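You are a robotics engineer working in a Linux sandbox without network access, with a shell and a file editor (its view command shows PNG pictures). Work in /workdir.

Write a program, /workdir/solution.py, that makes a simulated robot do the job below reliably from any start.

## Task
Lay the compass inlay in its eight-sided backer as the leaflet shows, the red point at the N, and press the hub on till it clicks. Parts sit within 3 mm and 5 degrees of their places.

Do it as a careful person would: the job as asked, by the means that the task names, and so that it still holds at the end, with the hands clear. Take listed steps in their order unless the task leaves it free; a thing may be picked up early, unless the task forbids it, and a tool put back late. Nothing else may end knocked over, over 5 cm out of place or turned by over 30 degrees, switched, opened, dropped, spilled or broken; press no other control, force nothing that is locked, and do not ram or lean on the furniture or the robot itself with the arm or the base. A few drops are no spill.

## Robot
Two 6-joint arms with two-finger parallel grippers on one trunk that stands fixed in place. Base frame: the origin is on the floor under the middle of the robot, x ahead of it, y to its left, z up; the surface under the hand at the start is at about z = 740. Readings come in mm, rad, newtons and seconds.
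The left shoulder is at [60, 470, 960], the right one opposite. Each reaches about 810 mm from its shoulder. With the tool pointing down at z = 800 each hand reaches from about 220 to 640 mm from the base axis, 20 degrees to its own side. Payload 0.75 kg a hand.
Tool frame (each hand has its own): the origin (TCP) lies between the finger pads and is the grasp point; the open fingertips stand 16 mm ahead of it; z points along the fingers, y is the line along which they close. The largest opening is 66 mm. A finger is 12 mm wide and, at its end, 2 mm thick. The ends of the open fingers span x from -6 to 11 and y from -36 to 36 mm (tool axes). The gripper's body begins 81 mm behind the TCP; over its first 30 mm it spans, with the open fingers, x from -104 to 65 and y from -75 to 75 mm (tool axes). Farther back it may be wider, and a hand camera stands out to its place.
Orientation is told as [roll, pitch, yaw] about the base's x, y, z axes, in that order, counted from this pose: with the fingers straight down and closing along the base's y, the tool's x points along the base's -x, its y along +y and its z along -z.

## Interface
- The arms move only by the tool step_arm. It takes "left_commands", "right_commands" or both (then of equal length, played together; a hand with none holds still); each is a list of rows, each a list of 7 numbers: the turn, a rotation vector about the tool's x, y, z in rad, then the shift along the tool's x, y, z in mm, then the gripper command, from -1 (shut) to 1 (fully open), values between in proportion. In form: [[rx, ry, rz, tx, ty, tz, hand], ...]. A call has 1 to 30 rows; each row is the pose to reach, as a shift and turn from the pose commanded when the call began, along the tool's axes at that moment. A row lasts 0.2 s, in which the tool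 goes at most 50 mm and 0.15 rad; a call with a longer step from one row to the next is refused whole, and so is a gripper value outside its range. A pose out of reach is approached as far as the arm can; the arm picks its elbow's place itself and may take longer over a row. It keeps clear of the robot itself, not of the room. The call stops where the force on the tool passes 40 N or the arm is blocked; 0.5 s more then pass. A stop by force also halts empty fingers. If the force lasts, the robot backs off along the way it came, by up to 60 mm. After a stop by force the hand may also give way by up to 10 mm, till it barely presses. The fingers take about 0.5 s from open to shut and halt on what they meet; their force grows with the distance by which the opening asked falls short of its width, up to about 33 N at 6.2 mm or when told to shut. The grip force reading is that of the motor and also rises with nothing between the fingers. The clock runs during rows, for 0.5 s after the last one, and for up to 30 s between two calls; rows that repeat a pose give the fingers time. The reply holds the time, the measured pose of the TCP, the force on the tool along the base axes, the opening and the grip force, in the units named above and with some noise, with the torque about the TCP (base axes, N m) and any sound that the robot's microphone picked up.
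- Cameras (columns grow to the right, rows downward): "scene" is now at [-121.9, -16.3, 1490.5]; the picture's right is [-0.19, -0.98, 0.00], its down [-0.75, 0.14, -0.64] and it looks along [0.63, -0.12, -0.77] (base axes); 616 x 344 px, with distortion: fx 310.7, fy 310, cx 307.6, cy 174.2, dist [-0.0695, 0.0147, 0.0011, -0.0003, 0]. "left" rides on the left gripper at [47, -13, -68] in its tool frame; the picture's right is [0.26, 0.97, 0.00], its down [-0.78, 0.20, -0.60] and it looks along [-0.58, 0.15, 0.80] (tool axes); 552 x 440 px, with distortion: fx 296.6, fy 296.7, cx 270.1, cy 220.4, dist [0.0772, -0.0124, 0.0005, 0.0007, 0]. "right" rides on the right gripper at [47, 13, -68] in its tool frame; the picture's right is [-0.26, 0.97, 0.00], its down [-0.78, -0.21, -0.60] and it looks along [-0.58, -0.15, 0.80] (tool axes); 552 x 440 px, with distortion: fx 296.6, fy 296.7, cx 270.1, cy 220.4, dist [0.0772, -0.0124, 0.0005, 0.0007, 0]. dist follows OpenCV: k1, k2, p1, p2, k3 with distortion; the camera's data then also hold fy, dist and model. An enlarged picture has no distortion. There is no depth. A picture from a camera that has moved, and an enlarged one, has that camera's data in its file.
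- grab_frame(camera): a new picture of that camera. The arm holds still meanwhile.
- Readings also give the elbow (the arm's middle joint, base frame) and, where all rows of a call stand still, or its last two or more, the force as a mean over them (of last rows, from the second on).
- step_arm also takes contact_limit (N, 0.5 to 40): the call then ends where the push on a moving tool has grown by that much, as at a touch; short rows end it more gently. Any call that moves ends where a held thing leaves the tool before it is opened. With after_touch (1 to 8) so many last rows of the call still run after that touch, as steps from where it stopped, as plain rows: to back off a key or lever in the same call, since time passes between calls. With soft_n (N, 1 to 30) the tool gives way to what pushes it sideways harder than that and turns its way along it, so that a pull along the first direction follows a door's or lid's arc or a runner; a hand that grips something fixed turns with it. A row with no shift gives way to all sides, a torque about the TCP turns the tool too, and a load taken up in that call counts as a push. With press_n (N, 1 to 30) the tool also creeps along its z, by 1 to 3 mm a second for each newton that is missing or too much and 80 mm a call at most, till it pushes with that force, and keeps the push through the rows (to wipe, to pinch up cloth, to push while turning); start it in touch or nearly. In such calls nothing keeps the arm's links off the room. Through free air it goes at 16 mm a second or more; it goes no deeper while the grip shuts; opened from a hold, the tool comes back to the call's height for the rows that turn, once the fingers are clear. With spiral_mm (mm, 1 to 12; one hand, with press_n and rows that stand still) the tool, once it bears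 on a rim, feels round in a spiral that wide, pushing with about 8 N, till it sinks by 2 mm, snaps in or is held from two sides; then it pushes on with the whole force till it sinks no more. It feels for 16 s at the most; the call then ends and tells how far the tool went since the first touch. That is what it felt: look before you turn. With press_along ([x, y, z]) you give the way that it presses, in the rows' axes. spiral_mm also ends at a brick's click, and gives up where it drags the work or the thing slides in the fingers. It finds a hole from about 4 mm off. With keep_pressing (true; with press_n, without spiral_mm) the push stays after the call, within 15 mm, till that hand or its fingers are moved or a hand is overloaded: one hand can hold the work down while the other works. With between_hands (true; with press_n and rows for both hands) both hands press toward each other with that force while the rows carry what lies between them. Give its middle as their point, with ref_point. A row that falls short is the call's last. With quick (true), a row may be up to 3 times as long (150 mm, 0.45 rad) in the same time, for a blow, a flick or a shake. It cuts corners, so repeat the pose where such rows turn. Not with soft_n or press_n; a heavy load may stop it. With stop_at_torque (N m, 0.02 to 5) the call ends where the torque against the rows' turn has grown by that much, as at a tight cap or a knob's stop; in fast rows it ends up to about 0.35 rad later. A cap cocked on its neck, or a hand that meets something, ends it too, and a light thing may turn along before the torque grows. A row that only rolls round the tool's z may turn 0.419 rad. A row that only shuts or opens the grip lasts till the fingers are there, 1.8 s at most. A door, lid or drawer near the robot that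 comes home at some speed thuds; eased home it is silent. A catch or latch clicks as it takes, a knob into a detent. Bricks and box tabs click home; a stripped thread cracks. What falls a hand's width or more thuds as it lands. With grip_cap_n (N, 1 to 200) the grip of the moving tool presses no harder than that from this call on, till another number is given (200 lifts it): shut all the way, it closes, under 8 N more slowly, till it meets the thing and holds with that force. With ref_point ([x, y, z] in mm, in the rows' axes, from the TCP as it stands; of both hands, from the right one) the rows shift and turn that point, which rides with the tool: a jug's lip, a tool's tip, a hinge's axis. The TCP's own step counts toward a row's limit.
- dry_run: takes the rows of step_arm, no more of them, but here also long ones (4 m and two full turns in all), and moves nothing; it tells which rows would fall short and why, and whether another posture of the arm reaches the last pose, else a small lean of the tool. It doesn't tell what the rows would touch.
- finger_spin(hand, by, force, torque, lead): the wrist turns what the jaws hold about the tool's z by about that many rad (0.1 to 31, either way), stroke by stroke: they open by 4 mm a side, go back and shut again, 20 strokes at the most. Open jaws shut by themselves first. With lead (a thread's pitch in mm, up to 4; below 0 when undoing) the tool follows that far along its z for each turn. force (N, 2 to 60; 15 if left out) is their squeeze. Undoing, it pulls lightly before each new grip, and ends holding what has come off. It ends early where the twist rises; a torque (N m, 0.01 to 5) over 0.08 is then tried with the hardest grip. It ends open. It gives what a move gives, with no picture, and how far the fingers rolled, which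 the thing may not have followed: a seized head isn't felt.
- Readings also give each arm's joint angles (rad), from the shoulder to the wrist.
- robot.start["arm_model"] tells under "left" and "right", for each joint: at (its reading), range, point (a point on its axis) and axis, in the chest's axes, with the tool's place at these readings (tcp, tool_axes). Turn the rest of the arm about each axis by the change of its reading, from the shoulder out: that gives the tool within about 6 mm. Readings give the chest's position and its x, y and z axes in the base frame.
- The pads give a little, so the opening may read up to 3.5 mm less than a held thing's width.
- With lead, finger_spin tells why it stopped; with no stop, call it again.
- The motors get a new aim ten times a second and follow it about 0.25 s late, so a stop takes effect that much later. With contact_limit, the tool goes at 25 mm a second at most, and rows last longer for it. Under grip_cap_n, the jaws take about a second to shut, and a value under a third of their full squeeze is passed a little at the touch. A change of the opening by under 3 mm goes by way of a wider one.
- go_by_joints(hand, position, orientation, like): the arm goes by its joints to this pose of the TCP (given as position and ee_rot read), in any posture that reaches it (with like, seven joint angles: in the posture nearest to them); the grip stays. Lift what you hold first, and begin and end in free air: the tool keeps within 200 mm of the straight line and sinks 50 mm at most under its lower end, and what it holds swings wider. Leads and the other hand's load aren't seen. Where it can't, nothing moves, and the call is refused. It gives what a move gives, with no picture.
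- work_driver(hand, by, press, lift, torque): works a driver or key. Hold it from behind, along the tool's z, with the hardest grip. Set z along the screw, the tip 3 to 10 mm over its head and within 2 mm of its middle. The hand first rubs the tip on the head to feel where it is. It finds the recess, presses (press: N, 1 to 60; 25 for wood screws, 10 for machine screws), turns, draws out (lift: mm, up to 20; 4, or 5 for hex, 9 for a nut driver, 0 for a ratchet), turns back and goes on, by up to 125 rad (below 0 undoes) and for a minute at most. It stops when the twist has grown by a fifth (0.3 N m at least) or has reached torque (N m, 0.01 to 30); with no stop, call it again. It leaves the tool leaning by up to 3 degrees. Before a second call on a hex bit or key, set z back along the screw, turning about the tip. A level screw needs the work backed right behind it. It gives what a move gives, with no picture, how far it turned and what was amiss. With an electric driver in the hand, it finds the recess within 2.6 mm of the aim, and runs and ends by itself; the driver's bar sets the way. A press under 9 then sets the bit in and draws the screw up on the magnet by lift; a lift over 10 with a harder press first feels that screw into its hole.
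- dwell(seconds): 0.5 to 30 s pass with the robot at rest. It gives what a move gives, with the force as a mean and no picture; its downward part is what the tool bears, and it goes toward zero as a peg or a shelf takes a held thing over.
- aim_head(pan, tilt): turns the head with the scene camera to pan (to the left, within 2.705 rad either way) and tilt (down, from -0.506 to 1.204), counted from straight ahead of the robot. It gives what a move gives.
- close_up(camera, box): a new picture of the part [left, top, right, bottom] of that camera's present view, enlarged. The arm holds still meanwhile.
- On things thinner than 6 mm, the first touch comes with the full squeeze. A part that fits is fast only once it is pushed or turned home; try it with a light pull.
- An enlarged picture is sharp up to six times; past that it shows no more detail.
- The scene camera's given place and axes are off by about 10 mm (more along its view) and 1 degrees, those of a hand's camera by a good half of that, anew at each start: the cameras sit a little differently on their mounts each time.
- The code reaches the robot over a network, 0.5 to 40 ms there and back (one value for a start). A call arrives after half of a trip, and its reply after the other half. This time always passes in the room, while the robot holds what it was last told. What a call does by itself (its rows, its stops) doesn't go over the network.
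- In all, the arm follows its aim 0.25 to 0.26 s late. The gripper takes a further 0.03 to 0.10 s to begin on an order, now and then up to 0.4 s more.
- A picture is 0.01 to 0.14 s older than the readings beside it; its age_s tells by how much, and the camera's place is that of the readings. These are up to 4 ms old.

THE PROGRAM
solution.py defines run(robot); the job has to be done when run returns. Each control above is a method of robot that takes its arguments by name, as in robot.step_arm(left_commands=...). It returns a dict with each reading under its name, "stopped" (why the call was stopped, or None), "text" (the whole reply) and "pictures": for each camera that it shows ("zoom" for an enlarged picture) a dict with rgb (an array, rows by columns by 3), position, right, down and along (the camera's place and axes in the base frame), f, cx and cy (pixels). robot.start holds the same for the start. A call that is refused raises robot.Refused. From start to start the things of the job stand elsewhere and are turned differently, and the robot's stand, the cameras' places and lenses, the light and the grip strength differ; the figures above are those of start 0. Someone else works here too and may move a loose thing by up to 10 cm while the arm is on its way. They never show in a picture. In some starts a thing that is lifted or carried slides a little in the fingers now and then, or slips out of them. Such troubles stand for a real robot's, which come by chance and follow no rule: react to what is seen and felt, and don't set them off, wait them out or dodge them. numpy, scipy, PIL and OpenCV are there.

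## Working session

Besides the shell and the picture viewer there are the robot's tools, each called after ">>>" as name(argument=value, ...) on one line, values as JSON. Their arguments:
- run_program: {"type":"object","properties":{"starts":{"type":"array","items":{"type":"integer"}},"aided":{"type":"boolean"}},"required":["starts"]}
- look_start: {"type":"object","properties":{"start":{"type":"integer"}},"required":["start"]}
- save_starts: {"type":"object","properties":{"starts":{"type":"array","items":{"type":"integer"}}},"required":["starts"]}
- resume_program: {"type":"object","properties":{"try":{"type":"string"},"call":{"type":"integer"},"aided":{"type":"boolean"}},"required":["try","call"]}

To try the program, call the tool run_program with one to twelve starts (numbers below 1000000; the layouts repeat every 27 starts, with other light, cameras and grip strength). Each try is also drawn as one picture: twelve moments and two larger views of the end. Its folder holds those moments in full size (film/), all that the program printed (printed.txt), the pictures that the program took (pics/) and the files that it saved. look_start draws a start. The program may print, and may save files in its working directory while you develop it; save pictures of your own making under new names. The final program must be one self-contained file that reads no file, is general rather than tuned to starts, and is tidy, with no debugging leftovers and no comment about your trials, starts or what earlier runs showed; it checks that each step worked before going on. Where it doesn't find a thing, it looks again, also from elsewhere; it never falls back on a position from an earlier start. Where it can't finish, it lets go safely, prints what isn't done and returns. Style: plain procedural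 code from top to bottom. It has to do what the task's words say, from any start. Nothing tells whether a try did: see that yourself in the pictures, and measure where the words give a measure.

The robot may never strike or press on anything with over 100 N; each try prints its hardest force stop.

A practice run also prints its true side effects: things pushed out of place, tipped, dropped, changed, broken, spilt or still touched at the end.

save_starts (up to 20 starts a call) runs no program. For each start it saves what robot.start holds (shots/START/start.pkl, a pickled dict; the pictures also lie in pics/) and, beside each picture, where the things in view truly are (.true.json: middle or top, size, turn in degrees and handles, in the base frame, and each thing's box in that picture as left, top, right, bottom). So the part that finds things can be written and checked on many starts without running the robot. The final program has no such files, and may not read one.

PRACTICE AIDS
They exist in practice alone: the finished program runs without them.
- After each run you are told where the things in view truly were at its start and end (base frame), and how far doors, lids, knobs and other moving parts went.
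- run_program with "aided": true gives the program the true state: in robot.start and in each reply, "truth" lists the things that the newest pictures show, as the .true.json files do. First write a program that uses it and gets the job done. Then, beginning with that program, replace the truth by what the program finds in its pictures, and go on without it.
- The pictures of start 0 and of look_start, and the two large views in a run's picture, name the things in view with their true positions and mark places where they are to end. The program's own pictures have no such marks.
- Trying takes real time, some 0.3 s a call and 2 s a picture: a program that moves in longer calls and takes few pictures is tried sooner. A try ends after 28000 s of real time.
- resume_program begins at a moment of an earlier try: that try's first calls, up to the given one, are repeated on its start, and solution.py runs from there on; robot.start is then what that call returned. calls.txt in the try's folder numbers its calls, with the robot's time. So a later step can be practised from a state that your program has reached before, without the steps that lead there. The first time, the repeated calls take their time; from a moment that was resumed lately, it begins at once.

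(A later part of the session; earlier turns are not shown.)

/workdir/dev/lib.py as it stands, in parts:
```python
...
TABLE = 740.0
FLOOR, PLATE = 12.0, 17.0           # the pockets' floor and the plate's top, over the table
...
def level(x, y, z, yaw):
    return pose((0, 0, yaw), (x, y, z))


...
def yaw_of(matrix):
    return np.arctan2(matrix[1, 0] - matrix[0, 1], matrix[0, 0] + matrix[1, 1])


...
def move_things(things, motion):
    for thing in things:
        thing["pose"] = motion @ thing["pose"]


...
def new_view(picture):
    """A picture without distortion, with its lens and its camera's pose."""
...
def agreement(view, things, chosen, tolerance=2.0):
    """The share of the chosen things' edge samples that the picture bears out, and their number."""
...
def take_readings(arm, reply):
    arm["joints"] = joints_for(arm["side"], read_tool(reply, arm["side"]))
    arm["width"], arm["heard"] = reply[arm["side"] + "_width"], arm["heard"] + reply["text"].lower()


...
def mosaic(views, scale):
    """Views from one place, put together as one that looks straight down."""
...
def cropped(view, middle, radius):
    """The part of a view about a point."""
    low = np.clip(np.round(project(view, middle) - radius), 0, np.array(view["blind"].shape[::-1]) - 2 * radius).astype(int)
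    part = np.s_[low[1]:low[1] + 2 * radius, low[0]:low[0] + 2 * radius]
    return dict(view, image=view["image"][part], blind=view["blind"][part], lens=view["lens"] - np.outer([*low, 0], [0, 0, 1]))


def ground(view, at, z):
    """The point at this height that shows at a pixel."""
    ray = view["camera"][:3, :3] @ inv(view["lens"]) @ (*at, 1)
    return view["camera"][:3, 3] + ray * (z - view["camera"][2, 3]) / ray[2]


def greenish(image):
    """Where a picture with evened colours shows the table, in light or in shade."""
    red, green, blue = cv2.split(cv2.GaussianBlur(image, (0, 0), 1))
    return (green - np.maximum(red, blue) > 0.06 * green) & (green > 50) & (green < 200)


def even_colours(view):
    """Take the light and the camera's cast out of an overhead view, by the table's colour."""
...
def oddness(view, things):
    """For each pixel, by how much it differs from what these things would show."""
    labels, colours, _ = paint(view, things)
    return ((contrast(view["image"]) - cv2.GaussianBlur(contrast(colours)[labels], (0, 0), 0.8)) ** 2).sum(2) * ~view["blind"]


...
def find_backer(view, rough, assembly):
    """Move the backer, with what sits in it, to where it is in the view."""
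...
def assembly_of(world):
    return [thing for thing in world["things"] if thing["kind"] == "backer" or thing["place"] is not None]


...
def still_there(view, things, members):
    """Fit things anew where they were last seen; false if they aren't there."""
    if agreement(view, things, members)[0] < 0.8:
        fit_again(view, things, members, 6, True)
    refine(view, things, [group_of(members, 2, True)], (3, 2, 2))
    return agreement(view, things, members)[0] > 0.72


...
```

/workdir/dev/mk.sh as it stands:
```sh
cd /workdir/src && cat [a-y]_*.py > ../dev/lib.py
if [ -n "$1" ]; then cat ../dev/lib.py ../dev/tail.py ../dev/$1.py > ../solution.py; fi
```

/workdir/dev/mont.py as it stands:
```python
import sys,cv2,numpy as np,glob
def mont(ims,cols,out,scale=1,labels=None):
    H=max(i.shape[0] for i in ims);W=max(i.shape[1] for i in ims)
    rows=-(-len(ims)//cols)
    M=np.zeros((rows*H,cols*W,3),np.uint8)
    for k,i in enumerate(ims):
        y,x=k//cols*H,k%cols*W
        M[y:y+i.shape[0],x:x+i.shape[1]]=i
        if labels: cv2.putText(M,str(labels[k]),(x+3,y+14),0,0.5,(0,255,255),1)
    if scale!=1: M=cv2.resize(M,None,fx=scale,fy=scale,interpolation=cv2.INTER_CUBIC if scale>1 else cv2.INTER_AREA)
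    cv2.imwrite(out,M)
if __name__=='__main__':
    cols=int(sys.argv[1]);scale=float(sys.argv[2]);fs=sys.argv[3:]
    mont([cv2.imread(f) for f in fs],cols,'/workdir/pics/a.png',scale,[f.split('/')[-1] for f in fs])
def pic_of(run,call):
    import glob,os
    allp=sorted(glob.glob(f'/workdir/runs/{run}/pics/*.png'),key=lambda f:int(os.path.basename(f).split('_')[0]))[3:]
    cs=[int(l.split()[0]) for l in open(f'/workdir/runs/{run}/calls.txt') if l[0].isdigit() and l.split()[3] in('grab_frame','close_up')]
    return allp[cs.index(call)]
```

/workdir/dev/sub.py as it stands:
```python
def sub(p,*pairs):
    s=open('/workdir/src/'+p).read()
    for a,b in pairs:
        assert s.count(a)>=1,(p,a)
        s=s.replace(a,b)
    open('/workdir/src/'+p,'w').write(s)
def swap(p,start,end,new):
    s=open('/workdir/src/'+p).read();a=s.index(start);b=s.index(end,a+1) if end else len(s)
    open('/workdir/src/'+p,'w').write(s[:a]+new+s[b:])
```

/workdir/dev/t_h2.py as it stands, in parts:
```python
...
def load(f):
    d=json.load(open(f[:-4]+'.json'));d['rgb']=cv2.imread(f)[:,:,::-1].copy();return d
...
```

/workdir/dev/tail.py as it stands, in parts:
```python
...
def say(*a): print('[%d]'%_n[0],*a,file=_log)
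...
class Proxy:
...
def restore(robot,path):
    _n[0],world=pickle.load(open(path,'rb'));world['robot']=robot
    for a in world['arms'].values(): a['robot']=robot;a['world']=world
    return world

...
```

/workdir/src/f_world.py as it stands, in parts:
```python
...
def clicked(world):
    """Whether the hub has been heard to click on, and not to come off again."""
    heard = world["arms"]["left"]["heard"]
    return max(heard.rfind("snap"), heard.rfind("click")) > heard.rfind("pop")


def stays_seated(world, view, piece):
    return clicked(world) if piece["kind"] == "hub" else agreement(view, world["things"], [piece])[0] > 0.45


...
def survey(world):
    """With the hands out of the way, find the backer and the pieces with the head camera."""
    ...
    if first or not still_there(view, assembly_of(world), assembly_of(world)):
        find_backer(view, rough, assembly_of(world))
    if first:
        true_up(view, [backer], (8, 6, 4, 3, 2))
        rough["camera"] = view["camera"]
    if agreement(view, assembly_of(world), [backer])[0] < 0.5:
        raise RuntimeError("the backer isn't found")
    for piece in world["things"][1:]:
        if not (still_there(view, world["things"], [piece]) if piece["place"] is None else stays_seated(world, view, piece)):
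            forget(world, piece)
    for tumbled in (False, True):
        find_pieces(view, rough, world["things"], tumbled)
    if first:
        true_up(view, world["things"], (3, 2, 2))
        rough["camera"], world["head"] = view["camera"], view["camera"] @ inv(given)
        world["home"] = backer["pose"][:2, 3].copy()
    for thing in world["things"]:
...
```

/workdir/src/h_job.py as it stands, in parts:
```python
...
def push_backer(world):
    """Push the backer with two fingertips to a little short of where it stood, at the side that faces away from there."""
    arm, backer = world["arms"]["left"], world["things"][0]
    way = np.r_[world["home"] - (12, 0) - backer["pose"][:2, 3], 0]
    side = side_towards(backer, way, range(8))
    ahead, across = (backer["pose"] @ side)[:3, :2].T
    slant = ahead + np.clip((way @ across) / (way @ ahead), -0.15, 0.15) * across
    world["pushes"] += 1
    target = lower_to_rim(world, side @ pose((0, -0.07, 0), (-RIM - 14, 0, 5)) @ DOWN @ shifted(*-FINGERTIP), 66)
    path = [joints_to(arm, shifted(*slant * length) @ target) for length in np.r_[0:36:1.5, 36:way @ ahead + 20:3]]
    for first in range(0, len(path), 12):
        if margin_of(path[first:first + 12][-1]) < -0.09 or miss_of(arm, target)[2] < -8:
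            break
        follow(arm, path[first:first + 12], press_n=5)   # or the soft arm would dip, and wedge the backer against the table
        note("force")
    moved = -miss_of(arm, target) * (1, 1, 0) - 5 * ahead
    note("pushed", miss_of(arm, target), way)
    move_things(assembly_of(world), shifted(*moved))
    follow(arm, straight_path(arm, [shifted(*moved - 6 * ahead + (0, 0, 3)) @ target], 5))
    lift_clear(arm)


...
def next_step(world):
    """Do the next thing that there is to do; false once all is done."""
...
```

```bash
cd /workdir; cat src/c_arm.py; sed -n 588,606p runs/032_start9/calls.txt | cut -c1-150; ls runs/032_start9/pics | tail -4
```

```text
# ---------------------------------------------------------------- the arms
def link_frames(side, joints, errors=np.zeros((7, 6))):
    """The frame of each link, last the tool's. errors: how each link truly sits on the one before."""
    roll, pitch = np.array([0, 0, -SIDES[side]]), np.array([0, 1, 0])
    links = ((0, 0, 0), UPPER_ARM, (0, 0, 0), (0, 0, FOREARM), (0, 0, 0), (0, 0, HAND))
    frames = [shifted(*SHOULDER * (1, SIDES[side], 1)) @ untwist(errors[0])]
    for axis, angle, link, error in zip((roll, pitch, pitch, roll, pitch, roll), joints, links, errors[1:]):
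        frames.append(frames[-1] @ pose(axis * angle) @ shifted(*link) @ untwist(error))
    return frames


def tool_at(side, joints):
    """The tool's pose as the robot reads it at these joint angles."""
    return link_frames(side, joints)[-1]


def joints_for(side, tool):
    """The joint angles for such a pose, with the elbow up; the arm is straight where the pose is too far."""
    sign, upper = SIDES[side], norm(UPPER_ARM)
    wrist = tool[:3, 3] - HAND * tool[:3, 2] - SHOULDER * (1, sign, 1)
    bearing, out, distance = np.arctan2(wrist[1], wrist[0]), np.hypot(*wrist[:2]), norm(wrist)
    rise = np.arctan2(out, wrist[2]) - np.arccos(min(1, (upper ** 2 + distance ** 2 - FOREARM ** 2) / (2 * upper * distance)))
    fall = np.arctan2(out - upper * np.sin(rise), wrist[2] - upper * np.cos(rise))
    lift = rise - np.arctan2(UPPER_ARM[0], UPPER_ARM[2])
    rest = (pose((0, 0, bearing)) @ pose((0, fall, 0)))[:3, :3].T @ tool[:3, :3]
    return np.array([-sign * bearing, lift, fall - lift, -sign * np.arctan2(rest[1, 2], rest[0, 2]),
                     np.arccos(np.clip(rest[2, 2], -1, 1)), -sign * np.arctan2(rest[2, 1], -rest[2, 0])])


def margin_of(joints):
    """How far the joints are inside their ranges."""
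    return min((joints - JOINT_RANGE[:, 0]).min(), (JOINT_RANGE[:, 1] - joints).min())


def read_tool(reply, side):
    return pose(Rotation.from_euler("xyz", reply[side + "_ee_rot"]).as_rotvec(), reply[side + "_position"]) @ DOWN


def take_readings(arm, reply):
    arm["joints"] = joints_for(arm["side"], read_tool(reply, arm["side"]))
    arm["width"], arm["heard"] = reply[arm["side"] + "_width"], arm["heard"] + reply["text"].lower()


def tool_of(arm, joints=None):
    """Where the tool truly is in the map, now or at these joint angles."""
    return arm["offset"] @ link_frames(arm["side"], arm["joints"] if joints is None else joints, arm["errors"])[-1]


def joints_to(arm, target):
    """The joint angles at which the tool truly has this pose."""
    joints = joints_for(arm["side"], target)
    for _ in range(4):
        joints = joints_for(arm["side"], tool_at(arm["side"], joints) @ inv(tool_of(arm, joints)) @ target)
    return joints


def reaches(arm, *targets, margin=0.0):
    return all(margin_of(joints_to(arm, target)) > margin for target in targets)


def error_slopes(arm, joints):
    """The modelled tool's pose, and how each of the links' errors turns and shifts it."""
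    frames, blocks = link_frames(arm["side"], joints, arm["errors"]), []
    for frame in frames:
        axes = frame[:3, :3]
        blocks.append(np.block([[axes, np.zeros((3, 3))], [np.cross(axes.T, frames[-1][:3, 3] - frame[:3, 3]).T, axes]]))
    return frames[-1], np.hstack(blocks)


def learn_errors(arm):
    """Fit the links' errors to all that the hand camera has told of the tool's pose."""
    prior = 1 / LINK_ERRORS.ravel() ** 2
    for _ in range(2):
        weights, pull = np.diag(prior), -prior * arm["errors"].ravel()
        for joints, expected, information, evidence in arm["sightings"]:
            tool, slopes = error_slopes(arm, joints)
            apart = np.r_[twist(tool @ inv(expected))[:3], (tool - expected)[:3, 3]]
            weights, pull = weights + slopes.T @ information @ slopes, pull + slopes.T @ (evidence - information @ apart)
        arm["covariance"] = inv(weights)
        arm["errors"] = arm["errors"] + (arm["covariance"] @ pull).reshape(7, 6)


def sag_and_friction(joints):
    """By how much each joint sinks from its command, and by how much it trails it."""
    upper, fore, hand = np.sin(np.cumsum(joints[[1, 2, 4]]) + (np.arctan2(UPPER_ARM[0], UPPER_ARM[2]), 0, 0))
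    lever = (norm(UPPER_ARM) * upper + FOREARM * fore) / 500
    return np.array([0, 25.4 * lever - 5.2, 9 * fore, 0, 10 * hand - 0.7, 0]) / 1000, np.array([2, 6.2 + 8.5 * lever, 7, 3, 3.3, 3.5]) / 1000


def send(arm, aims, **options):
    """Command these joint angles, one row each."""
    for first in range(0, len(aims), 30):
        part, back = aims[first:first + 30], inv(tool_at(arm["side"], arm["aim"]))
        rows = [[*twist(back @ tool_at(arm["side"], aim)), min(arm["opening"] / 33 - 1, 1)] for aim in part]
        reply = arm["robot"].step_arm(**{arm["side"] + "_commands": np.array(rows).tolist()}, **options)
        take_readings(arm, reply)
        arm["aim"] = part[-1]
        if reply["stopped"]:
            arm["aim"] = arm["joints"]
            raise RuntimeError(reply["stopped"])


def follow(arm, path, **options):
    """Take the arm through these joint angles, leading each joint by its sag and its friction."""
    aims, behind, slack = [arm["aim"]], arm["joints"], 0.002
    for joints in path:
        behind = np.clip(behind, joints - slack, joints + slack)
        sag, friction = sag_and_friction(joints)
        aim = joints - sag + friction * (joints - behind) / slack
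        step = twist(inv(tool_at(arm["side"], aims[-1])) @ tool_at(arm["side"], aim))
        aims += list(np.linspace(aims[-1], aim, 2 + int(max(norm(step[:3]) / 0.135, norm(step[3:]) / 45)))[1:])
    send(arm, aims[1:], **options)


def straight_path(arm, targets, pace):
    """The joint angles along straight lines through these poses, about so far apart."""
    path, start = [], tool_of(arm)
    for target in targets:
        step = twist(inv(start) @ target)
        rows = 1 + int(max(norm(step[:3]) * 250, norm(step[3:])) / pace)
        path += [joints_to(arm, start @ untwist(step * (row + 1) / rows)) for row in range(rows)]
        start = target
    return path


def glide(arm, *targets, pace=8.0):
    path = straight_path(arm, targets, pace)
    if min(map(margin_of, path)) < -0.09:
        raise RuntimeError(f"a move is out of the {arm['side']} arm's reach")
    follow(arm, path)


def lowest_point(arm, tool):
    """The height of the lowest part of the hand and of what it holds."""
    points = hand_points(arm["width"])
    if arm["held"]:
        points = np.vstack([points, carry(arm["grip"], shape_of(arm["held"])["starts"])])
    return carry(tool, points)[:, 2].min()


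def lifted(arm, tool, height):
    """This pose, raised till the hand and what it holds are at least so high over the table."""
    return shifted(0, 0, max(0, TABLE + height - lowest_point(arm, tool))) @ tool


def lift_clear(arm, height=CLEAR):
    """Lift the hand and its load to this height over the table, as straight as the joints allow."""
    if lowest_point(arm, tool_of(arm)) < TABLE + height - 6:
        follow(arm, straight_path(arm, [lifted(arm, tool_of(arm), height)], 8))


def swing(arm, start, goal):
    """The tool's poses on a way by the joints, with its height changing evenly."""
    ends = tool_of(arm, start), tool_of(arm, goal)
    rows = 3 + int(max(norm((goal - start) * (17, 14, 12, 8, 8, 8)), norm((ends[1] - ends[0])[:3, 3]) / 30) * 1.25)
    shares, heights = np.linspace(0, 1, rows + 1)[1:], [lowest_point(arm, end) for end in ends]
    shares = 0.6 * shares + 0.4 * shares ** 2 * (3 - 2 * shares)
    tools = [tool_of(arm, start + (goal - start) * share) for share in shares]
    return [shifted(0, 0, np.interp(share, (0, 1), heights) - lowest_point(arm, tool)) @ tool for share, tool in zip(shares, tools)]


def clear_route(arm, over):
    """A way to this pose that keeps off tall things: the direct one, else the best by a point further in or higher up."""
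    start, goal, routes = arm["joints"], joints_to(arm, over), []
    enough = min(20, *(hand_room(arm["world"], end) - 2 for end in (tool_of(arm), over)))
    detours = [[]]
    for (x, y, z), spin in itertools.product(((380, 340, 0), (300, 420, 0), (480, 280, 0), (420, 360, 200)), (start[5], goal[5])):
        point = lifted(arm, level(x, y * SIDES[arm["side"]], TABLE, 0) @ DOWN, CLEAR + 10 + z)
        detours.append([np.r_[joints_to(arm, point)[:5], spin]])
    for detour in detours:
        stops = [start, *detour, goal]
        route = [tool for leg in zip(stops, stops[1:]) for tool in swing(arm, *leg)]
        routes.append((sum(max(0, enough - hand_room(arm["world"], tool)) for tool in route), route))
        if routes[-1][0] == 0:
            break
    note("route", len(routes), enough, [r[0] for r in routes]) if len(routes) > 1 or enough < 10 else None
    return min(routes, key=lambda pair: pair[0])[1]


def travel(arm, target):
    """Rise clear of everything on the table, swing over and sink to the target."""
    lift_clear(arm)
    arm["offset"] = np.eye(4)
    over = lifted(arm, target, CLEAR)
    sinking = np.linspace(over, target, 2 + int((over - target)[2, 3] / 10))[1:]
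    follow(arm, [joints_to(arm, tool) for tool in [*clear_route(arm, over), *sinking]])


def set_fingers(arm, opening):
    arm["opening"] = opening
    send(arm, [arm["aim"]] * 3)


def go_to(arm, tool):
    """Command a pose as the robot reads it, whatever was commanded before."""
    arm["aim"], angles = joints_for(arm["side"], tool), Rotation.from_matrix((tool @ DOWN)[:3, :3]).as_euler("xyz")
    take_readings(arm, arm["robot"].go_by_joints(hand=arm["side"], position=tool[:3, 3].tolist(), orientation=angles.tolist(),
                                                 like=np.insert(arm["aim"], 2, 0).tolist()))


def park(arm):
    """Take the hand out of the head camera's view."""
    if lowest_point(arm, tool_of(arm)) < TABLE + 200:
        travel(arm, level(330, 330 * SIDES[arm["side"]], TABLE + 260, 0) @ DOWN)
    go_to(arm, shifted(*PARKED * (1, SIDES[arm["side"]], 1)) @ DOWN)
    arm["parked"] = True


588 1528.5 s step_arm
589 1531.0 s step_arm
590 1532.2 s step_arm
591 1533.8 s step_arm
592 1539.0 s step_arm
593 1540.9 s go_by_joints
594 1540.9 s grab_frame
595 1541.0 s close_up
596 1541.0 s close_up
597 1541.1 s close_up
598 1541.1 s close_up
599 1541.2 s close_up
600 1541.2 s close_up
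601 1541.2 s close_up
602 1541.3 s close_up
603 1562.7 s step_arm
604 1568.0 s step_arm
605 1568.1 s grab_frame
606 1578.9 s step_arm
836_zoom.json
836_zoom.png
840_left.json
840_left.png
```

```bash
cd /workdir; cat runs/032_start9/pics/836_zoom.json; echo; cat dev/t_h3.py | head -30; ls -d runs/03[0-2]* runs/02[5-9]*
```

```text
{"position": [-115.8, -0.1, 1497.2], "right": [-0.0001, -1.0, 0.0], "down": [-0.7164, 0.0001, -0.6976], "along": [0.6976, -0.0001, -0.7164], "f": 1016.6, "cx": -310.8, "cy": -80.0, "age_s": 0.092}
import sys,glob,time
sys.path.insert(0,'/workdir/dev')
from t_h2 import *
import lib_old
from multiprocessing import Pool
cv2.setNumThreads(1)
fits=[]
lib.note=lib_old.note=lambda *a:fits.append(max(a[1]))
cases=[]
for f in sorted(glob.glob('runs/02[24]_start*/log.txt')):
    run=f.split('/')[1];L=open(f).read().split('\n');ck=0;first=True
    for i,l in enumerate(L):
        if '== checkpoint' in l: ck=int(l.split()[3]);first=True
        if 'chg' in l and 'over' in L[i+1] and ck>0 and first:
            first=False;cases.append((run,int(l.split(']')[0][1:]),ck,float(l.split(' w ')[1].split()[0])))
def one(case):
    view,arm,things,g=setup(*case);out=[];rng=np.random.default_rng(case[1])
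    slips=[np.eye(4),shifted(rng.uniform(-8,8),0,0),shifted(*FINGERTIP)@pose((0,rng.normal(0,0.05),0),(rng.uniform(-4,4),0,rng.normal(0,3)))@shifted(*-FINGERTIP)]
    for L in (lib_old,lib):
        for slip in slips:
            arm['grip']=slip@g;t0=time.time();L.fit_held(view,arm,things);t=twist(inv(g)@arm['grip'])
            out.append(np.r_[np.degrees(t[:3]),t[3:],fits[-1],time.time()-t0])
    return PLACES[case[2]][0],case,np.array(out)
if __name__=='__main__':
    sel=[c for i,c in enumerate(cases) if PLACES[c[2]][0] in('short',) or i%3==0]
    R=Pool(2).map(one,sel);pickle.dump(R,open('/tmp/R.pkl','wb'))
    for kind in ('long','short','brown','orange'):
        A=np.array([o for kk,c,o in R if kk==kind]);print(kind,len(A))
        for k in range(6):
            D=A[:,k,:6]-A[:,k//3*3,:6]*(k%3>0)
runs/025_start17
runs/026_start11
runs/027_start11
runs/028_start11
runs/029_start11
runs/030_start11
runs/031_start11
runs/032_start10
runs/032_start13
runs/032_start14
runs/032_start15
runs/032_start17
runs/032_start9
```

```bash
cd /workdir; cat > dev/t_seated.py <<'EOF'
import sys,pickle,json,glob,os,re
sys.path.insert(0,'/workdir/dev')
from lib import *
import lib
from mont import pic_of
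from PIL import Image
np.set_printoptions(suppress=True,precision=2,linewidth=220)
def pic(run,call):
    f=pic_of(run,call);d=json.load(open(f[:-4]+'.json'));d['rgb']=np.array(Image.open(f).convert('RGB'));return d
def views_at(run,end):
    L={int(l.split()[0]):l.split()[3] for l in open(f'/workdir/runs/{run}/calls.txt') if l[0].isdigit()}
    k=end
    while L[k]=='close_up':k-=1
    return [new_view(pic(run,c)) for c in range(k,end+1)]
if __name__=='__main__':
  for run in sys.argv[1:]:
    ends=sorted(int(os.path.basename(f)[:4]) for f in glob.glob(f'runs/{run}/dbg/*_s.jpg'))
    n,w=pickle.load(open(f'runs/{run}/ck/17.pkl','rb'))
    for e in [e for e in ends if e>n][:2]:
        views=views_at(run,e)
        view,rough=(even_colours(mosaic(views,s)) for s in(1.,2.))
        view['camera']=rough['camera']=w['head']@view['camera']
        if not still_there(view,assembly_of(w),assembly_of(w)): find_backer(view,rough,assembly_of(w))
        T=w['things'];near=cropped(rough,T[0]['pose'][:3,3],110);base=oddness(near,T).sum()
        T2=sorted(T[1:],key=lambda p:p['place'])
        print(run,e,'ag',np.array([agreement(view,T,[p])[0] for p in T2]))
        print('    gain',np.array([oddness(near,[t for t in T if t is not p]).sum()-base for p in T2]).round().astype(int))
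    # pieces absent: use survey before hub / early with the later world
    early=[e for e in ends if e<n]
    for e in early[2:5]:
        views=views_at(run,e)
        view,rough=(even_colours(mosaic(views,s)) for s in(1.,2.))
        view['camera']=rough['camera']=w['head']@view['camera']
        n2,w2=pickle.load(open(f'runs/{run}/ck/17.pkl','rb'));T=assembly_of(w2)
        if not still_there(view,T[:1],T[:1]):continue
        near=cropped(rough,T[0]['pose'][:3,3],110);base=oddness(near,T).sum()
        T2=sorted(T[1:],key=lambda p:p['place'])
        print('  early',e,'ag',np.array([agreement(view,T,[p])[0] for p in T2]))
        print('    gain',np.array([oddness(near,[t for t in T if t is not p]).sum()-base for p in T2]).round().astype(int))
EOF
sh dev/mk.sh main0; python3 dev/t_seated.py 032_start9 032_start10 032_start13 032_start14 032_start15 032_start17
```

```text
032_start9 576 ag [1.   0.97 0.93 0.97 0.99 0.93 0.96 0.97 1.   0.99 0.95 1.   0.99 0.97 1.   1.   0.89]
    gain [ 5343  6485  3583 15279  2891  4265  6198  8719 19597 15948 18239 12432 21853  6397  9587 13954  2326]
032_start9 602 ag [0.36 0.19 0.28 0.14 0.18 0.18 0.07 0.18 0.09 0.7  0.01 0.59 0.05 0.34 0.05 0.04 0.22]
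    gain [ 4740   601 10199 -2086  1282 -8589 -4746 -1321  -537 16519 10022  7732  2623  -231 -7281  7821 -2084]
  early 147 ag [0.23 0.22 0.41 0.26 0.27 0.23 0.19 0.3  0.41 0.47 0.4  0.57 0.22 0.67 0.38 0.45 0.13]
    gain [ -3016  -3779  -2556 -10924  -1552  -3267  -4121  -5092 -17391 -12965 -21080 -14172 -24947  -9011 -13245 -15931  -3730]
032_start10 545 ag [1.   0.98 0.92 0.95 0.98 0.96 0.97 0.95 1.   0.99 1.   1.   0.99 0.88 1.   1.   0.81]
    gain [ 4585  5761  3038 13132  2229  3599  6320  7438 16381 13953 16596 10806 20890  8502 10235 14201  3580]
032_start10 571 ag [0.99 0.95 0.93 0.97 0.98 0.92 0.95 0.96 0.71 1.   0.99 0.59 0.99 0.98 0.98 1.   0.8 ]
    gain [ 6463  5769  3514 13204  3000  3250  8781  5318 14935 12085 19576 11119 20809 12229 12950 21550  3805]
  early 127 ag [0.23 0.24 0.46 0.28 0.28 0.21 0.19 0.3  0.4  0.43 0.35 0.62 0.19 0.43 0.34 0.48 0.24]
    gain [ -2548  -3840  -3262 -10998  -1836  -3482  -4691  -5123 -16326 -13368 -23579 -13383 -21547  -7474 -11958 -13287  -2984]
032_start13 597 ag [0.99 0.99 0.95 0.96 0.98 0.96 0.95 0.96 1.   0.99 1.   1.   1.   0.77 1.   1.   0.93]
    gain [ 4955  5532  3699 13248  2028  3410  5238  7528 15977 14574 15136 13280 20431  8723  9313 13890  3290]
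032_start13 617 ag [0.94 0.96 0.96 0.97 1.   0.96 0.95 0.97 1.   1.   1.   1.   1.   0.61 1.   0.99 0.88]
    gain [ 3882  5995  3535 13592  2188  3628  6241  7340 15383 14278 14663 13381 21069  8716  8750 14085  3444]
  early 154 ag [0.17 0.24 0.41 0.25 0.31 0.21 0.16 0.33 0.42 0.43 0.37 0.62 0.22 0.75 0.29 0.46 0.16]
    gain [ -2667  -3740  -3305 -10104  -1758  -3214  -4266  -4456 -17457 -12885 -22406 -12617 -21665  -7915 -11682 -13662  -3372]
  early 317 ag [0.98 0.99 0.92 0.96 0.98 0.95 0.93 0.95 0.42 0.42 0.39 0.58 0.21 0.73 0.26 0.44 0.3 ]
    gain [  5242   5588   3371  12714   2220   3832   5396   7583 -17100 -11446 -22328 -12114 -21515  -8041 -11506 -13735  -4693]
032_start14 540 ag [0.97 0.96 0.94 0.97 0.99 0.91 0.98 0.96 1.   0.99 0.94 0.89 0.99 1.   1.   1.   0.88]
    gain [ 4830  5914  3373 14231  2447  3283  6401  7663 18366 14931 17355 11555 22722  6968 10949 14397  3146]
032_start14 566 ag [0.97 0.96 0.96 0.97 0.99 0.95 0.96 0.95 0.81 1.   1.   0.74 0.99 0.98 0.99 1.   0.85]
    gain [ 6698  6587  4708 13908  3058  3343  9473  5496 16613 12744 21052 10999 23637 11844 13909 24357  3463]
  early 122 ag [0.24 0.21 0.4  0.24 0.33 0.18 0.2  0.32 0.4  0.44 0.34 0.57 0.22 0.55 0.28 0.46 0.23]
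    gain [ -2636  -4118  -2653 -10819  -1931  -3373  -5045  -5057 -17659 -13075 -22500 -14536 -22058  -7782 -12743 -14855  -3091]
032_start15 586 ag [1.   0.99 0.93 0.98 1.   0.95 0.95 0.97 1.   0.93 0.99 0.98 1.   1.   0.98 1.   0.95]
    gain [ 4893  5783  2964 13710  2328  3359  4913  7316 17004 14427 16906 11609 20650  7613 10010 13303  3354]
032_start15 612 ag [0.98 0.98 0.95 0.96 1.   0.95 0.96 0.97 0.96 1.   0.99 0.85 0.99 0.99 0.98 1.   0.89]
    gain [ 6424  6741  5333 13421  3505  3266  9104  4992 15294 11815 20177 11203 21088 12390 11588 22003  3808]
  early 132 ag [0.29 0.31 0.57 0.33 0.37 0.32 0.28 0.37 0.41 0.46 0.44 0.69 0.27 0.73 0.49 0.51 0.21]
    gain [ -2639  -4059  -2889  -9374  -1800  -3337  -4694  -4711 -16316 -11926 -20949 -13203 -21343  -7370 -11053 -13462  -2905]
  early 198 ag [0.98 0.99 0.57 0.34 0.38 0.32 0.23 0.36 0.4  0.47 0.46 0.67 0.51 0.73 0.47 0.52 0.29]
    gain [  5096   4520  -2796  -9543  -1470  -2556  -4678  -5104 -13061 -11411 -20511 -13156  -9358  -7349 -10883 -13445  -3700]
  early 337 ag [0.98 0.98 0.91 0.98 0.98 0.98 0.94 0.98 0.89 0.48 0.45 0.69 0.31 0.75 0.46 0.51 0.35]
    gain [  4770   5087   3078  13303   2321   3599   4641   7234  16348 -10076 -20838 -12736 -20560  -7491 -10923 -14619  -4606]
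032_start17 573 ag [0.97 0.99 0.94 0.98 1.   0.91 0.93 0.99 1.   0.95 0.95 0.98 0.99 0.98 1.   1.   0.85]
    gain [ 4738  5656  2780 13427  2226  3587  5844  8922 18506 15214 16691 11802 22468  7723 11105 15442  3924]
032_start17 599 ag [0.97 0.97 0.93 0.97 1.   0.91 0.95 0.95 0.93 1.   0.99 0.78 0.99 0.98 0.96 0.99 0.86]
    gain [ 7320  5965  5296 14257  3836  3494  9858  5405 16096 13343 20004 11829 23572 13325 13912 26485  4081]
  early 159 ag [0.25 0.25 0.44 0.32 0.28 0.22 0.18 0.32 0.42 0.5  0.36 0.62 0.2  0.74 0.31 0.47 0.17]
    gain [ -2901  -4385  -3493 -11220  -2089  -3471  -5129  -5455 -17265 -14227 -23255 -15222 -22936  -7809 -12291 -14333  -3303]
```

```bash
cd /workdir; cat > dev/t_fb.py <<'EOF'
from t_seated import *
from mont import mont
run='032_start9';e=602
n,w=pickle.load(open(f'runs/{run}/ck/17.pkl','rb'))
views=views_at(run,e)
view,rough=(even_colours(mosaic(views,s)) for s in(1.,2.))
view['camera']=rough['camera']=w['head']@view['camera']
A=assembly_of(w)
print(still_there(view,A,A),A[0]['pose'][:3,3])
warm = np.uint8(~greenish(rough["image"]) & (rough["image"][..., 0] > 1.25 * rough["image"][..., 2]))
depth = cv2.distanceTransform(np.pad(cv2.morphologyEx(warm, cv2.MORPH_CLOSE, np.ones((7, 7))), 1), cv2.DIST_L2, 5)[1:-1, 1:-1]
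middle = ground(rough, np.unravel_index(depth.argmax(), depth.shape)[::-1], TABLE + PLATE);print(middle)
find_backer(view,rough,A);print(A[0]['pose'][:3,3],np.degrees(yaw_of(A[0]['pose'])),agreement(view,A,A),agreement(view,A,A[:1]))
move_things(A,level(582,10,TABLE,0)@inv(A[0]['pose']));print(still_there(view,A,A),A[0]['pose'][:3,3],np.degrees(yaw_of(A[0]['pose'])))
T=w['things'];T2=sorted(T[1:],key=lambda p:p['place']);print(np.array([agreement(view,T,[p]) for p in T2]).T)
near=cropped(rough,T[0]['pose'][:3,3],110);base=oddness(near,T).sum()
print('    gain',np.array([oddness(near,[t for t in T if t is not p]).sum()-base for p in T2]).round().astype(int))
mont([np.clip(rough['image'],0,255).astype(np.uint8)[:,:,::-1],np.dstack([warm*255]*3)],1,'pics/a.png',1)
EOF
python3 dev/t_fb.py
```

```text
False [402.43 201.2  740.  ]
[533.56 -74.59 757.  ]
[581.24 -20.73 740.  ] 87.54156536436871 (np.float64(0.2158956109134045), 3372) (np.float64(0.24621212121212122), 792)
True [582.48   9.53 740.  ] 0.19552637947938317
[[  0.99   0.97   0.96   0.98   0.99   0.93   0.97   0.96   0.94   1.     0.99   0.19   0.99   0.99   0.98   0.99   0.89]
 [149.   191.   178.   186.   143.   137.   135.   139.   182.    90.   197.    31.   182.   195.   194.   179.    65.  ]]
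    gain [ 7611  8077  6010 15126  4220  4176 10311  6020 17052 13648 22224 12076 23091 11272 12688 24231  2552]
```

```bash
cd /workdir; cat > dev/t_fb2.py <<'EOF'
from t_seated import *
from mont import mont
ims=[]
def mid(rough,mode):
    im=rough['image']
    warm = np.uint8(~greenish(im) & (im[..., 0] > 1.25 * im[..., 2]))
    if mode==2: warm = np.uint8(~greenish(im) & (im[..., 0] > 1.1 * im[..., 2]))
    warm=cv2.morphologyEx(warm, cv2.MORPH_CLOSE, np.ones((7, 7)))
    if mode==1: cv2.drawContours(warm,cv2.findContours(warm,cv2.RETR_EXTERNAL,cv2.CHAIN_APPROX_SIMPLE)[0],-1,1,-1)
    if mode==3:
        d=cv2.filter2D(np.float32(warm),-1,cv2.getStructuringElement(cv2.MORPH_ELLIPSE,(159,159)).astype(np.float32),borderType=cv2.BORDER_CONSTANT)
    else: d = cv2.distanceTransform(np.pad(warm, 1), cv2.DIST_L2, 5)[1:-1, 1:-1]
    return ground(rough, np.unravel_index(d.argmax(), d.shape)[::-1], TABLE + PLATE)[:2]
for run in sorted(glob.glob('runs/032*'))+sorted(glob.glob('runs/02[24]*')):
    run=run[5:];out=[]
    for l in open(f'runs/{run}/log.txt'):
        m=re.match(r'\[(\d+)\] survey \d+ backer \[(.*?)\]',l)
        if m and not (run=='032_start9' and int(m[1])>630):
            try: rough=even_colours(mosaic(views_at(run,int(m[1])),2.))
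            except Exception as e: continue
            b=np.array(m[2].split(),float)[:2]
            out.append([norm(mid(rough,k)-b) for k in range(4)])
    if out: print(run,len(out),np.max(out,0).round())
EOF
python3 dev/t_fb2.py
```

```text
032_start10 7 [72. 25. 23. 23.]
032_start13 9 [98. 11.  9.  9.]
032_start14 6 [88. 10.  8.  8.]
032_start15 8 [106.  25.  27.  27.]
032_start17 7 [92. 14. 16. 18.]
032_start9 9 [93. 27. 91. 39.]
022_start11 16 [92. 13. 13. 24.]
022_start16 19 [94.  7.  8. 18.]
022_start18 15 [95.  4.  4. 10.]
022_start5 19 [73. 23. 23. 23.]
022_start8 19 [92.  6.  7. 17.]
024_start12 8 [109.  24.  24.  34.]
024_start13 3 [7. 7. 7. 3.]
024_start17 3 [1. 1. 1. 8.]
024_start19 11 [98. 12. 12.  8.]
024_start4 11 [100.  16. 102.  12.]
```

```bash
cd /workdir; for s in 13 10 14 15 17; do echo == $s; sed -n '/checkpoint 17/,$p' runs/032_start$s/log.txt | cut -c1-170 | grep -v look | awk '/ F /{printf "%s ",$3$4$5; next}{print}'; done
```

```text
== 13
[586] == checkpoint 17 1308s
[597] survey 18 backer [384 179   0  -4] missing [] strays [] 1319s
[-10.1,12.5,11.6] [-11.1,12.8,8.1] [604] REPLY step_arm stopped in row 4 (left hand): the force on the tool passed its limit at 40 N (the readings are from after the stop); the commanded pose is now the me
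[604] !! TROUBLE stopped in row 4 (left hand): the force on the tool passed its limit at 40 N (the readings are from after the stop); the commanded pose is now the measur
[617] survey 18 backer [392 170   0  -4] missing [] strays [] 1344s
[617]   route 8.0 20.0 [  0.6 175.4 152.2  29.1  59.2 292.2 310.    0. ]
[-8.9,10.5,3.6] [-11.9,14.1,9.4] [-11.6,13.9,11.3] [-11.5,13.3,7.5] [-10.6,13.2,3.8] [-8.6,10.8,2.0] [-9.7,12.2,1.8] [-11.6,14.7,2.1] [-10.4,13.4,1.7] [-12.0,15.5,1.9] [631]   pushed [-177.4  250.9   -1.5] [ 167.2 -246.1    0. ]
[644] survey 18 backer [583 -63   0  -1] missing [] strays [] 1426s
[644] END 1426s
== 10
[534] == checkpoint 17 1169s
[545] survey 18 backer [406 214   0  -2] missing [] strays [] 1178s
[-10.1,10.7,9.3] [-13.9,14.1,7.1] [-11.1,9.8,3.3] [-10.2,10.3,3.5] [-12.0,12.8,4.4] [-11.1,11.0,2.4] [-11.5,12.2,1.2] [-9.8,10.1,-0.2] [-12.7,11.1,3.4] [558]   pushed [-164.1  175.3   -0.4] [ 155.9 -174.5    0. ]
[571] survey 18 backer [569  44   0  -1] missing [] strays [] 1239s
[571] END 1239s
== 14
[529] == checkpoint 17 1146s
[540] survey 18 backer [392 189   0  -1] missing [] strays [] 1154s
[-11.6,12.7,14.6] [-13.0,12.9,5.8] [-10.7,11.3,1.8] [-12.0,12.0,2.6] [-8.2,9.9,-1.2] [-11.5,12.6,3.0] [-13.0,13.4,4.9] [-11.1,11.8,2.0] [-14.6,14.3,4.4] [553]   pushed [-173.  190.   -0.] [ 166.7 -188.5    0. ]
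[566] survey 18 backer [568   6   0   1] missing [] strays [] 1221s
[566] END 1221s
== 15
[575] == checkpoint 17 1244s
[586] survey 18 backer [398 195   0  -2] missing [] strays [] 1252s
[-9.3,10.3,5.7] [-12.2,11.3,5.8] [-11.3,10.8,2.3] [-11.1,11.7,3.3] [-13.2,13.0,5.1] [-11.2,13.3,3.3] [-8.7,9.7,-1.7] [-11.1,12.3,3.7] [-12.8,11.8,3.4] [599]   pushed [-173.4  203.2   -0.1] [ 165.8 -201.3    0. ]
[612] survey 18 backer [577   3   0   0] missing [] strays [] 1317s
[612] END 1317s
== 17
[562] == checkpoint 17 1224s
[573] survey 18 backer [380 181   0  -2] missing [] strays [] 1232s
[-10.3,13.1,7.5] [-12.7,12.9,7.0] [-15.1,14.2,9.5] [-11.7,12.7,4.6] [-11.2,10.6,5.4] [-11.2,12.4,5.0] [-10.7,12.6,4.0] [-11.9,11.5,1.9] [-12.1,13.8,4.4] [586]   pushed [-168.4  204.6    0.4] [ 159.2 -202.2    0. ]
[599] survey 18 backer [554 -12   0   0] missing [] strays [] 1295s
[599] END 1295s
```

```bash
cd /workdir; python3 - <<'EOF'
import sys;sys.path.insert(0,'dev')
from sub import *
sub('src/f_world.py',('''def stays_seated(world, view, piece):
    return clicked(world) if piece["kind"] == "hub" else agreement(view, world["things"], [piece])[0] > 0.45
''','''def stays_seated(world, rough, piece):
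    """Whether the backer looks more as it would with this piece in its place than without it."""
    near, others = cropped(rough, piece["pose"][:3, 3], 50), [thing for thing in world["things"] if thing is not piece]
    return clicked(world) if piece["kind"] == "hub" else oddness(near, world["things"]).sum() < oddness(near, others).sum()
'''),('stays_seated(world, view, piece))','stays_seated(world, rough, piece))'))
sub('src/d_survey.py',('''    depth = cv2.distanceTransform(np.pad(cv2.morphologyEx(warm, cv2.MORPH_CLOSE, np.ones((7, 7))), 1), cv2.DIST_L2, 5)[1:-1, 1:-1]
''','''    outlines = cv2.findContours(cv2.morphologyEx(warm, cv2.MORPH_CLOSE, np.ones((7, 7))), cv2.RETR_EXTERNAL, cv2.CHAIN_APPROX_SIMPLE)[0]
    depth = cv2.distanceTransform(np.pad(cv2.drawContours(warm, outlines, -1, 1, -1), 1), cv2.DIST_L2, 5)[1:-1, 1:-1]
'''))
sub('src/h_job.py',('np.r_[0:36:1.5, 36:way @ ahead + 20:3]','np.arange(0, way @ ahead + 20, 1.5)'))
EOF
sh dev/mk.sh main0; grep -h -B3 -A6 "isn't where it was" runs/0*/log.txt | grep -E "pick|TROUBLE|missing" | cut -c1-150 | head -60; ls runs/032_start15
```

```text
[61] pick l short [426 219  -1  -5] lean [0. 0.] at [-4.   0.   9.6] open 46.0
[63] !! TROUBLE the short piece isn't where it was
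[77] survey 18 backer [558 -12   0  -1] missing [] 183s
[77] pick l short [378 287   0 -12] lean [0. 0.] at [-4.   0.   9.6] open 46.0
[73] pick l short [462 232   0 -22] lean [0. 0.] at [-3.   0.   9.6] open 45.0
[75] !! TROUBLE the short piece isn't where it was
[89] survey 18 backer [571  12   0   1] missing [] strays [] 199s
[89] pick l short [526 251   0 -30] lean [0. 0.] at [-3.   0.   9.6] open 45.0
[38] pick l short [329 312   0 178] lean [-0.  0.] at [-3.   0.   9.6] open 45.0
[41] !! TROUBLE the short piece isn't where it was
[56] survey 18 backer [537   0   0   1] missing [] strays [] 129s
[56] pick l short [ 345  364    0 -177] lean [-0.  0.] at [-3.   0.   9.6] open 45.0
[63] survey 18 backer [552 -21   0  -1] missing [] strays [] 127s
[63] pick l brown [303 -30   0  -3] lean [0. 0.] at [0.  0.  9.6] open 54.0
[66] !! TROUBLE the brown piece isn't where it was
[81] survey 17 backer [552 -21   0  -1] missing ['brown'] strays [] 181s
[91] !! TROUBLE a move is out of the left arm's reach
[260] pick r brown [ 327 -224    0  -12] lean [-0.  0.] at [0.  0.  9.6] open 54.0
[267] !! TROUBLE the brown piece isn't where it was
[281] survey 18 backer [383 188   0   1] missing [] strays [] 528s
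[281] pick r brown [ 308 -284    0  -11] lean [-0.  0.] at [0.  0.  9.6] open 54.0
[37] pick l north [639 254   0   2] lean [ 0. -0.] at [-8.   0.   9.6] open 51.0
[40] !! TROUBLE the north piece isn't where it was
[54] survey 18 backer [574  39   0  -1] missing [] strays [] 132s
[54] pick l short [510 375   0  -3] lean [-0.  0.] at [-3.   0.   9.6] open 45.0
[38] pick l north [627 121   0   1] lean [-21.  -0.] at [-19.    0.    7.8] open 55.0
[40] !! TROUBLE the north piece isn't where it was
[54] survey 18 backer [571 -76   0   1] missing [] strays [] 140s
[54] pick l north [571 107   0   2] lean [-14.   0.] at [3.  0.  8.4] open 31.0
[319] pick r brown [ 453 -294    0   24] lean [-0.  0.] at [0.  0.  9.6] open 54.0
[324] !! TROUBLE the brown piece isn't where it was
[337] survey 18 backer [398 195   0  -2] missing [] strays [] 781s
[337] pick r brown [ 453 -293    0   24] lean [-0.  0.] at [0.  0.  9.6] open 54.0
calls.txt
ck
dbg
film
film.png
log.txt
pics
printed.txt
solution.pyTraceback (most recent call last):
  File "<stdin>", line 3, in <module>
  File "/workdir/dev/sub.py", line 2, in sub
    s=open('/workdir/src/'+p).read()
      ~~~~^^^^^^^^^^^^^^^^^^^
FileNotFoundError: [Errno 2] No such file or directory: '/workdir/src/src/f_world.py'
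```

```bash
cd /workdir; python3 - <<'EOF'
import sys;sys.path.insert(0,'dev')
from sub import *
sub('f_world.py',('''def stays_seated(world, view, piece):
    return clicked(world) if piece["kind"] == "hub" else agreement(view, world["things"], [piece])[0] > 0.45
''','''def stays_seated(world, rough, piece):
    """Whether the backer looks more as it would with this piece in its place than without it."""
    near, others = cropped(rough, piece["pose"][:3, 3], 50), [thing for thing in world["things"] if thing is not piece]
    return clicked(world) if piece["kind"] == "hub" else oddness(near, world["things"]).sum() < oddness(near, others).sum()
'''),('stays_seated(world, view, piece))','stays_seated(world, rough, piece))'))
sub('d_survey.py',('''    depth = cv2.distanceTransform(np.pad(cv2.morphologyEx(warm, cv2.MORPH_CLOSE, np.ones((7, 7))), 1), cv2.DIST_L2, 5)[1:-1, 1:-1]
''','''    outlines = cv2.findContours(cv2.morphologyEx(warm, cv2.MORPH_CLOSE, np.ones((7, 7))), cv2.RETR_EXTERNAL, cv2.CHAIN_APPROX_SIMPLE)[0]
    depth = cv2.distanceTransform(np.pad(cv2.drawContours(warm, outlines, -1, 1, -1), 1), cv2.DIST_L2, 5)[1:-1, 1:-1]
'''))
sub('h_job.py',('np.r_[0:36:1.5, 36:way @ ahead + 20:3]','np.arange(0, way @ ahead + 20, 1.5)'))
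EOF
cat > dev/main_push.py <<'EOF'
def run(robot):
    robot=Proxy(robot);world=restore(robot,'/workdir/runs/032_start13/ck/17.pkl')
    arm,backer=world['arms']['left'],world['things'][0]
    take_readings(arm,robot.start);say('text',robot.start['text'][:60])
    survey(world);say('home',world['home'])
    while next_step(world): pass
EOF
sh dev/mk.sh main_push; cat dev/t_far2.py; nproc; python3 dev/t_survey.py $(seq 0 19) 2>&1 | cut -c1-260
```

```text
import sys,pickle,time
sys.path.insert(0,'/workdir/dev')
from lib import *
np.set_printoptions(suppress=True,precision=1,linewidth=200)
n,w=pickle.load(open('runs/021_start5/ck/3.pkl','rb'))
for a in w['arms'].values(): a['world']=w
for kind,side,tests in (('long','left',[(744,355,-99),(760,355,-99),(770,355,-99),(760,355,-60),(790,355,-9)]),('brown','right',[(705,-334,12),(720,-334,12),(735,-334,12),(788,-423,93),(810,-423,93)])):
  p=[t for t in loose_in(w) if t['kind']==kind][0]
  w['things']=[t for t in w['things'] if t is p or t['kind']!=kind or True]
  keep=w['things'];w['things']=[keep[0],p]
  for x,y,yaw in tests:
    p['pose']=level(x,y,TABLE,np.radians(yaw));t0=time.time()
    way=any_grasp(w,w['arms'][side],p)
    print(kind,x,y,yaw,round(np.hypot(x-60,abs(y)-470)),'%.0fs'%(time.time()-t0),way and (round(way[0]),np.degrees(np.arcsin((p['pose']@way[1]['tool'])[2,:2])),round(np.degrees(yaw_of(way[1]['tool']@DOWN))),carry(way[1]['tool'],FINGERTIP),round(way[1]['width']),way[2]))
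  w['things']=keep
2
0 18 12.4s 28.0s [] [394. 192.] []
1 18 12.2s 40.2s [] [386. 184.] []
2 18 10.8s 15.4s [] [394. 192.] [('long', [731.0, 300.0], 23, [28.0, 5.0], 44), ('brown', [710.0, -397.0], 26, [0.0, 18.0], 71)]
3 18 16.1s 40.6s [] [398. 196.] [('long', [560.0, 421.0], 22, [21.0, -6.0], 16), ('orange', [752.0, -307.0], 23, [-42.0, -0.0], 23)]
4 18 12.7s 10.6s [] [402. 200.] []
5 18 19.0s 34.9s [] [386. 184.] [('orange', [734.0, -252.0], 23, [-42.0, -0.0], 19), ('long', [744.0, 355.0], 61, [28.0, 16.0], 42)]
6 18 13.4s 25.7s [] [406. 208.] [('long', [719.0, 372.0], 23, [-28.0, 5.0], 30), ('long', [644.0, 522.0], 50, [0.0, 12.0], -21)]
7 18 16.7s 29.0s [] [386. 184.] [('long', [721.0, 456.0], 36, [-14.0, 12.0], -2)]
8 18 12.0s 44.9s [] [398. 196.] [('long', [601.0, 514.0], 30, [0.0, 18.0], 11)]
9 18 13.4s 18.1s [] [406. 208.] [('long', [755.0, 252.0], 27, [42.0, 0.0], 11)]
Traceback (most recent call last):
  File "/workdir/dev/t_survey.py", line 8, in <module>
    log,rec,st=pickle.load(open(f'/workdir/runs/012_start{s}/log.pkl','rb'))
                           ~~~~^^^^^^^^^^^^^^^^^^^^^^^^^^^^^^^^^^^^^^^^^^^^
FileNotFoundError: [Errno 2] No such file or directory: '/workdir/runs/012_start10/log.pkl'
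```

>>> resume_program(try="032_start13", call=586)

```text
start 13: the program crashed; ended at 1599 s after 14 calls; force stops 1, the hardest at 40 N; side effects: none; picture: runs/033_start13/film.png
truly, at the start (base frame, mm): north point middle [622.0, 96.0, 751.0], turned -90.0 degrees; long point middle [687.0, 189.0, 751.0], turned -76.0 degrees; long point middle [630.0, 291.0, 751.0], turned 91.0 degrees; long point middle [665.0, 404.0, 751.0], turned 97.0 degrees; short point middle [482.0, 108.0, 751.0], turned -78.0 degrees; short point middle [571.0, 204.0, 751.0], turned -69.0 degrees; short point middle [456.0, 189.0, 751.0], turned 30.0 degrees; short point middle [407.0, 332.0, 751.0], turned 104.0 degrees; brown border piece middle [460.0, -316.0, 751.0], turned 6.0 degrees; orange border piece middle [619.0, -369.0, 751.0], turned -2.0 degrees; brown border piece middle [320.0, -417.0, 751.0], turned -21.0 degrees; orange border piece middle [681.0, -556.0, 751.0], turned 57.0 degrees; brown border piece middle [466.0, -378.0, 751.0], turned -6.0 degrees; orange border piece middle [603.0, -299.0, 751.0], turned 10.0 degrees; brown border piece middle [511.0, -484.0, 751.0], turned 11.0 degrees; orange border piece middle [295.0, -291.0, 751.0], turned -68.0 degrees
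truly, at the end (base frame, mm): north point middle [444.0, 154.0, 763.0], turned -97.0 degrees; long point middle [684.0, 187.0, 751.0], turned -84.0 degrees; long point middle [384.0, 229.0, 763.0], turned -7.0 degrees; long point middle [311.0, 169.0, 763.0], turned 83.0 degrees; short point middle [419.0, 111.0, 772.0], turned 87.0 degrees; short point middle [340.0, 209.0, 767.0], turned 41.0 degrees; short point middle [415.0, 192.0, 769.0], turned -61.0 degrees; short point middle [333.0, 126.0, 763.0], turned 130.0 degrees; brown border piece middle [510.0, 148.0, 763.0], turned -96.0 degrees; orange border piece middle [276.0, 74.0, 766.0], turned 128.0 degrees; brown border piece middle [392.0, 295.0, 763.0], turned -6.0 degrees; orange border piece middle [462.0, 58.0, 763.0], turned -141.0 degrees; brown border piece middle [243.0, 171.0, 766.0], turned 83.0 degrees; orange border piece middle [293.0, 265.0, 763.0], turned 39.0 degrees; brown border piece middle [365.0, 23.0, 766.0], turned 173.0 degrees; orange border piece middle [481.0, 246.0, 763.0], turned -51.0 degrees
Traceback (most recent call last):
  File "solution.py", line 1726, in run
    while next_step(world): pass
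          ~~~~~~~~~^^^^^^^
  File "solution.py", line 1593, in next_step
    move_aside(world, piece, grasps_for(world, places[0]) if piece["kind"] == PLACES[places[0]][0] else ())
    ~~~~~~~~~~^^^^^^^^^^^^^^^^^^^^^^^^^^^^^^^^^^^^^^^^^^^^^^^^^^^^^^^^^^^^^^^^^^^^^^^^^^^^^^^^^^^^^^^^^^^^^
  File "solution.py", line 1371, in move_aside
    pick_up(world, arm, piece, *way)
    ~~~~~~~^^^^^^^^^^^^^^^^^^^^^^^^^
  File "solution.py", line 1682, in g
    r=f(*a,**k)
  File "solution.py", line 1301, in pick_up
    raise RuntimeError(f"the {piece['kind']} piece isn't where it was")
RuntimeError: the short piece isn't where it was
```

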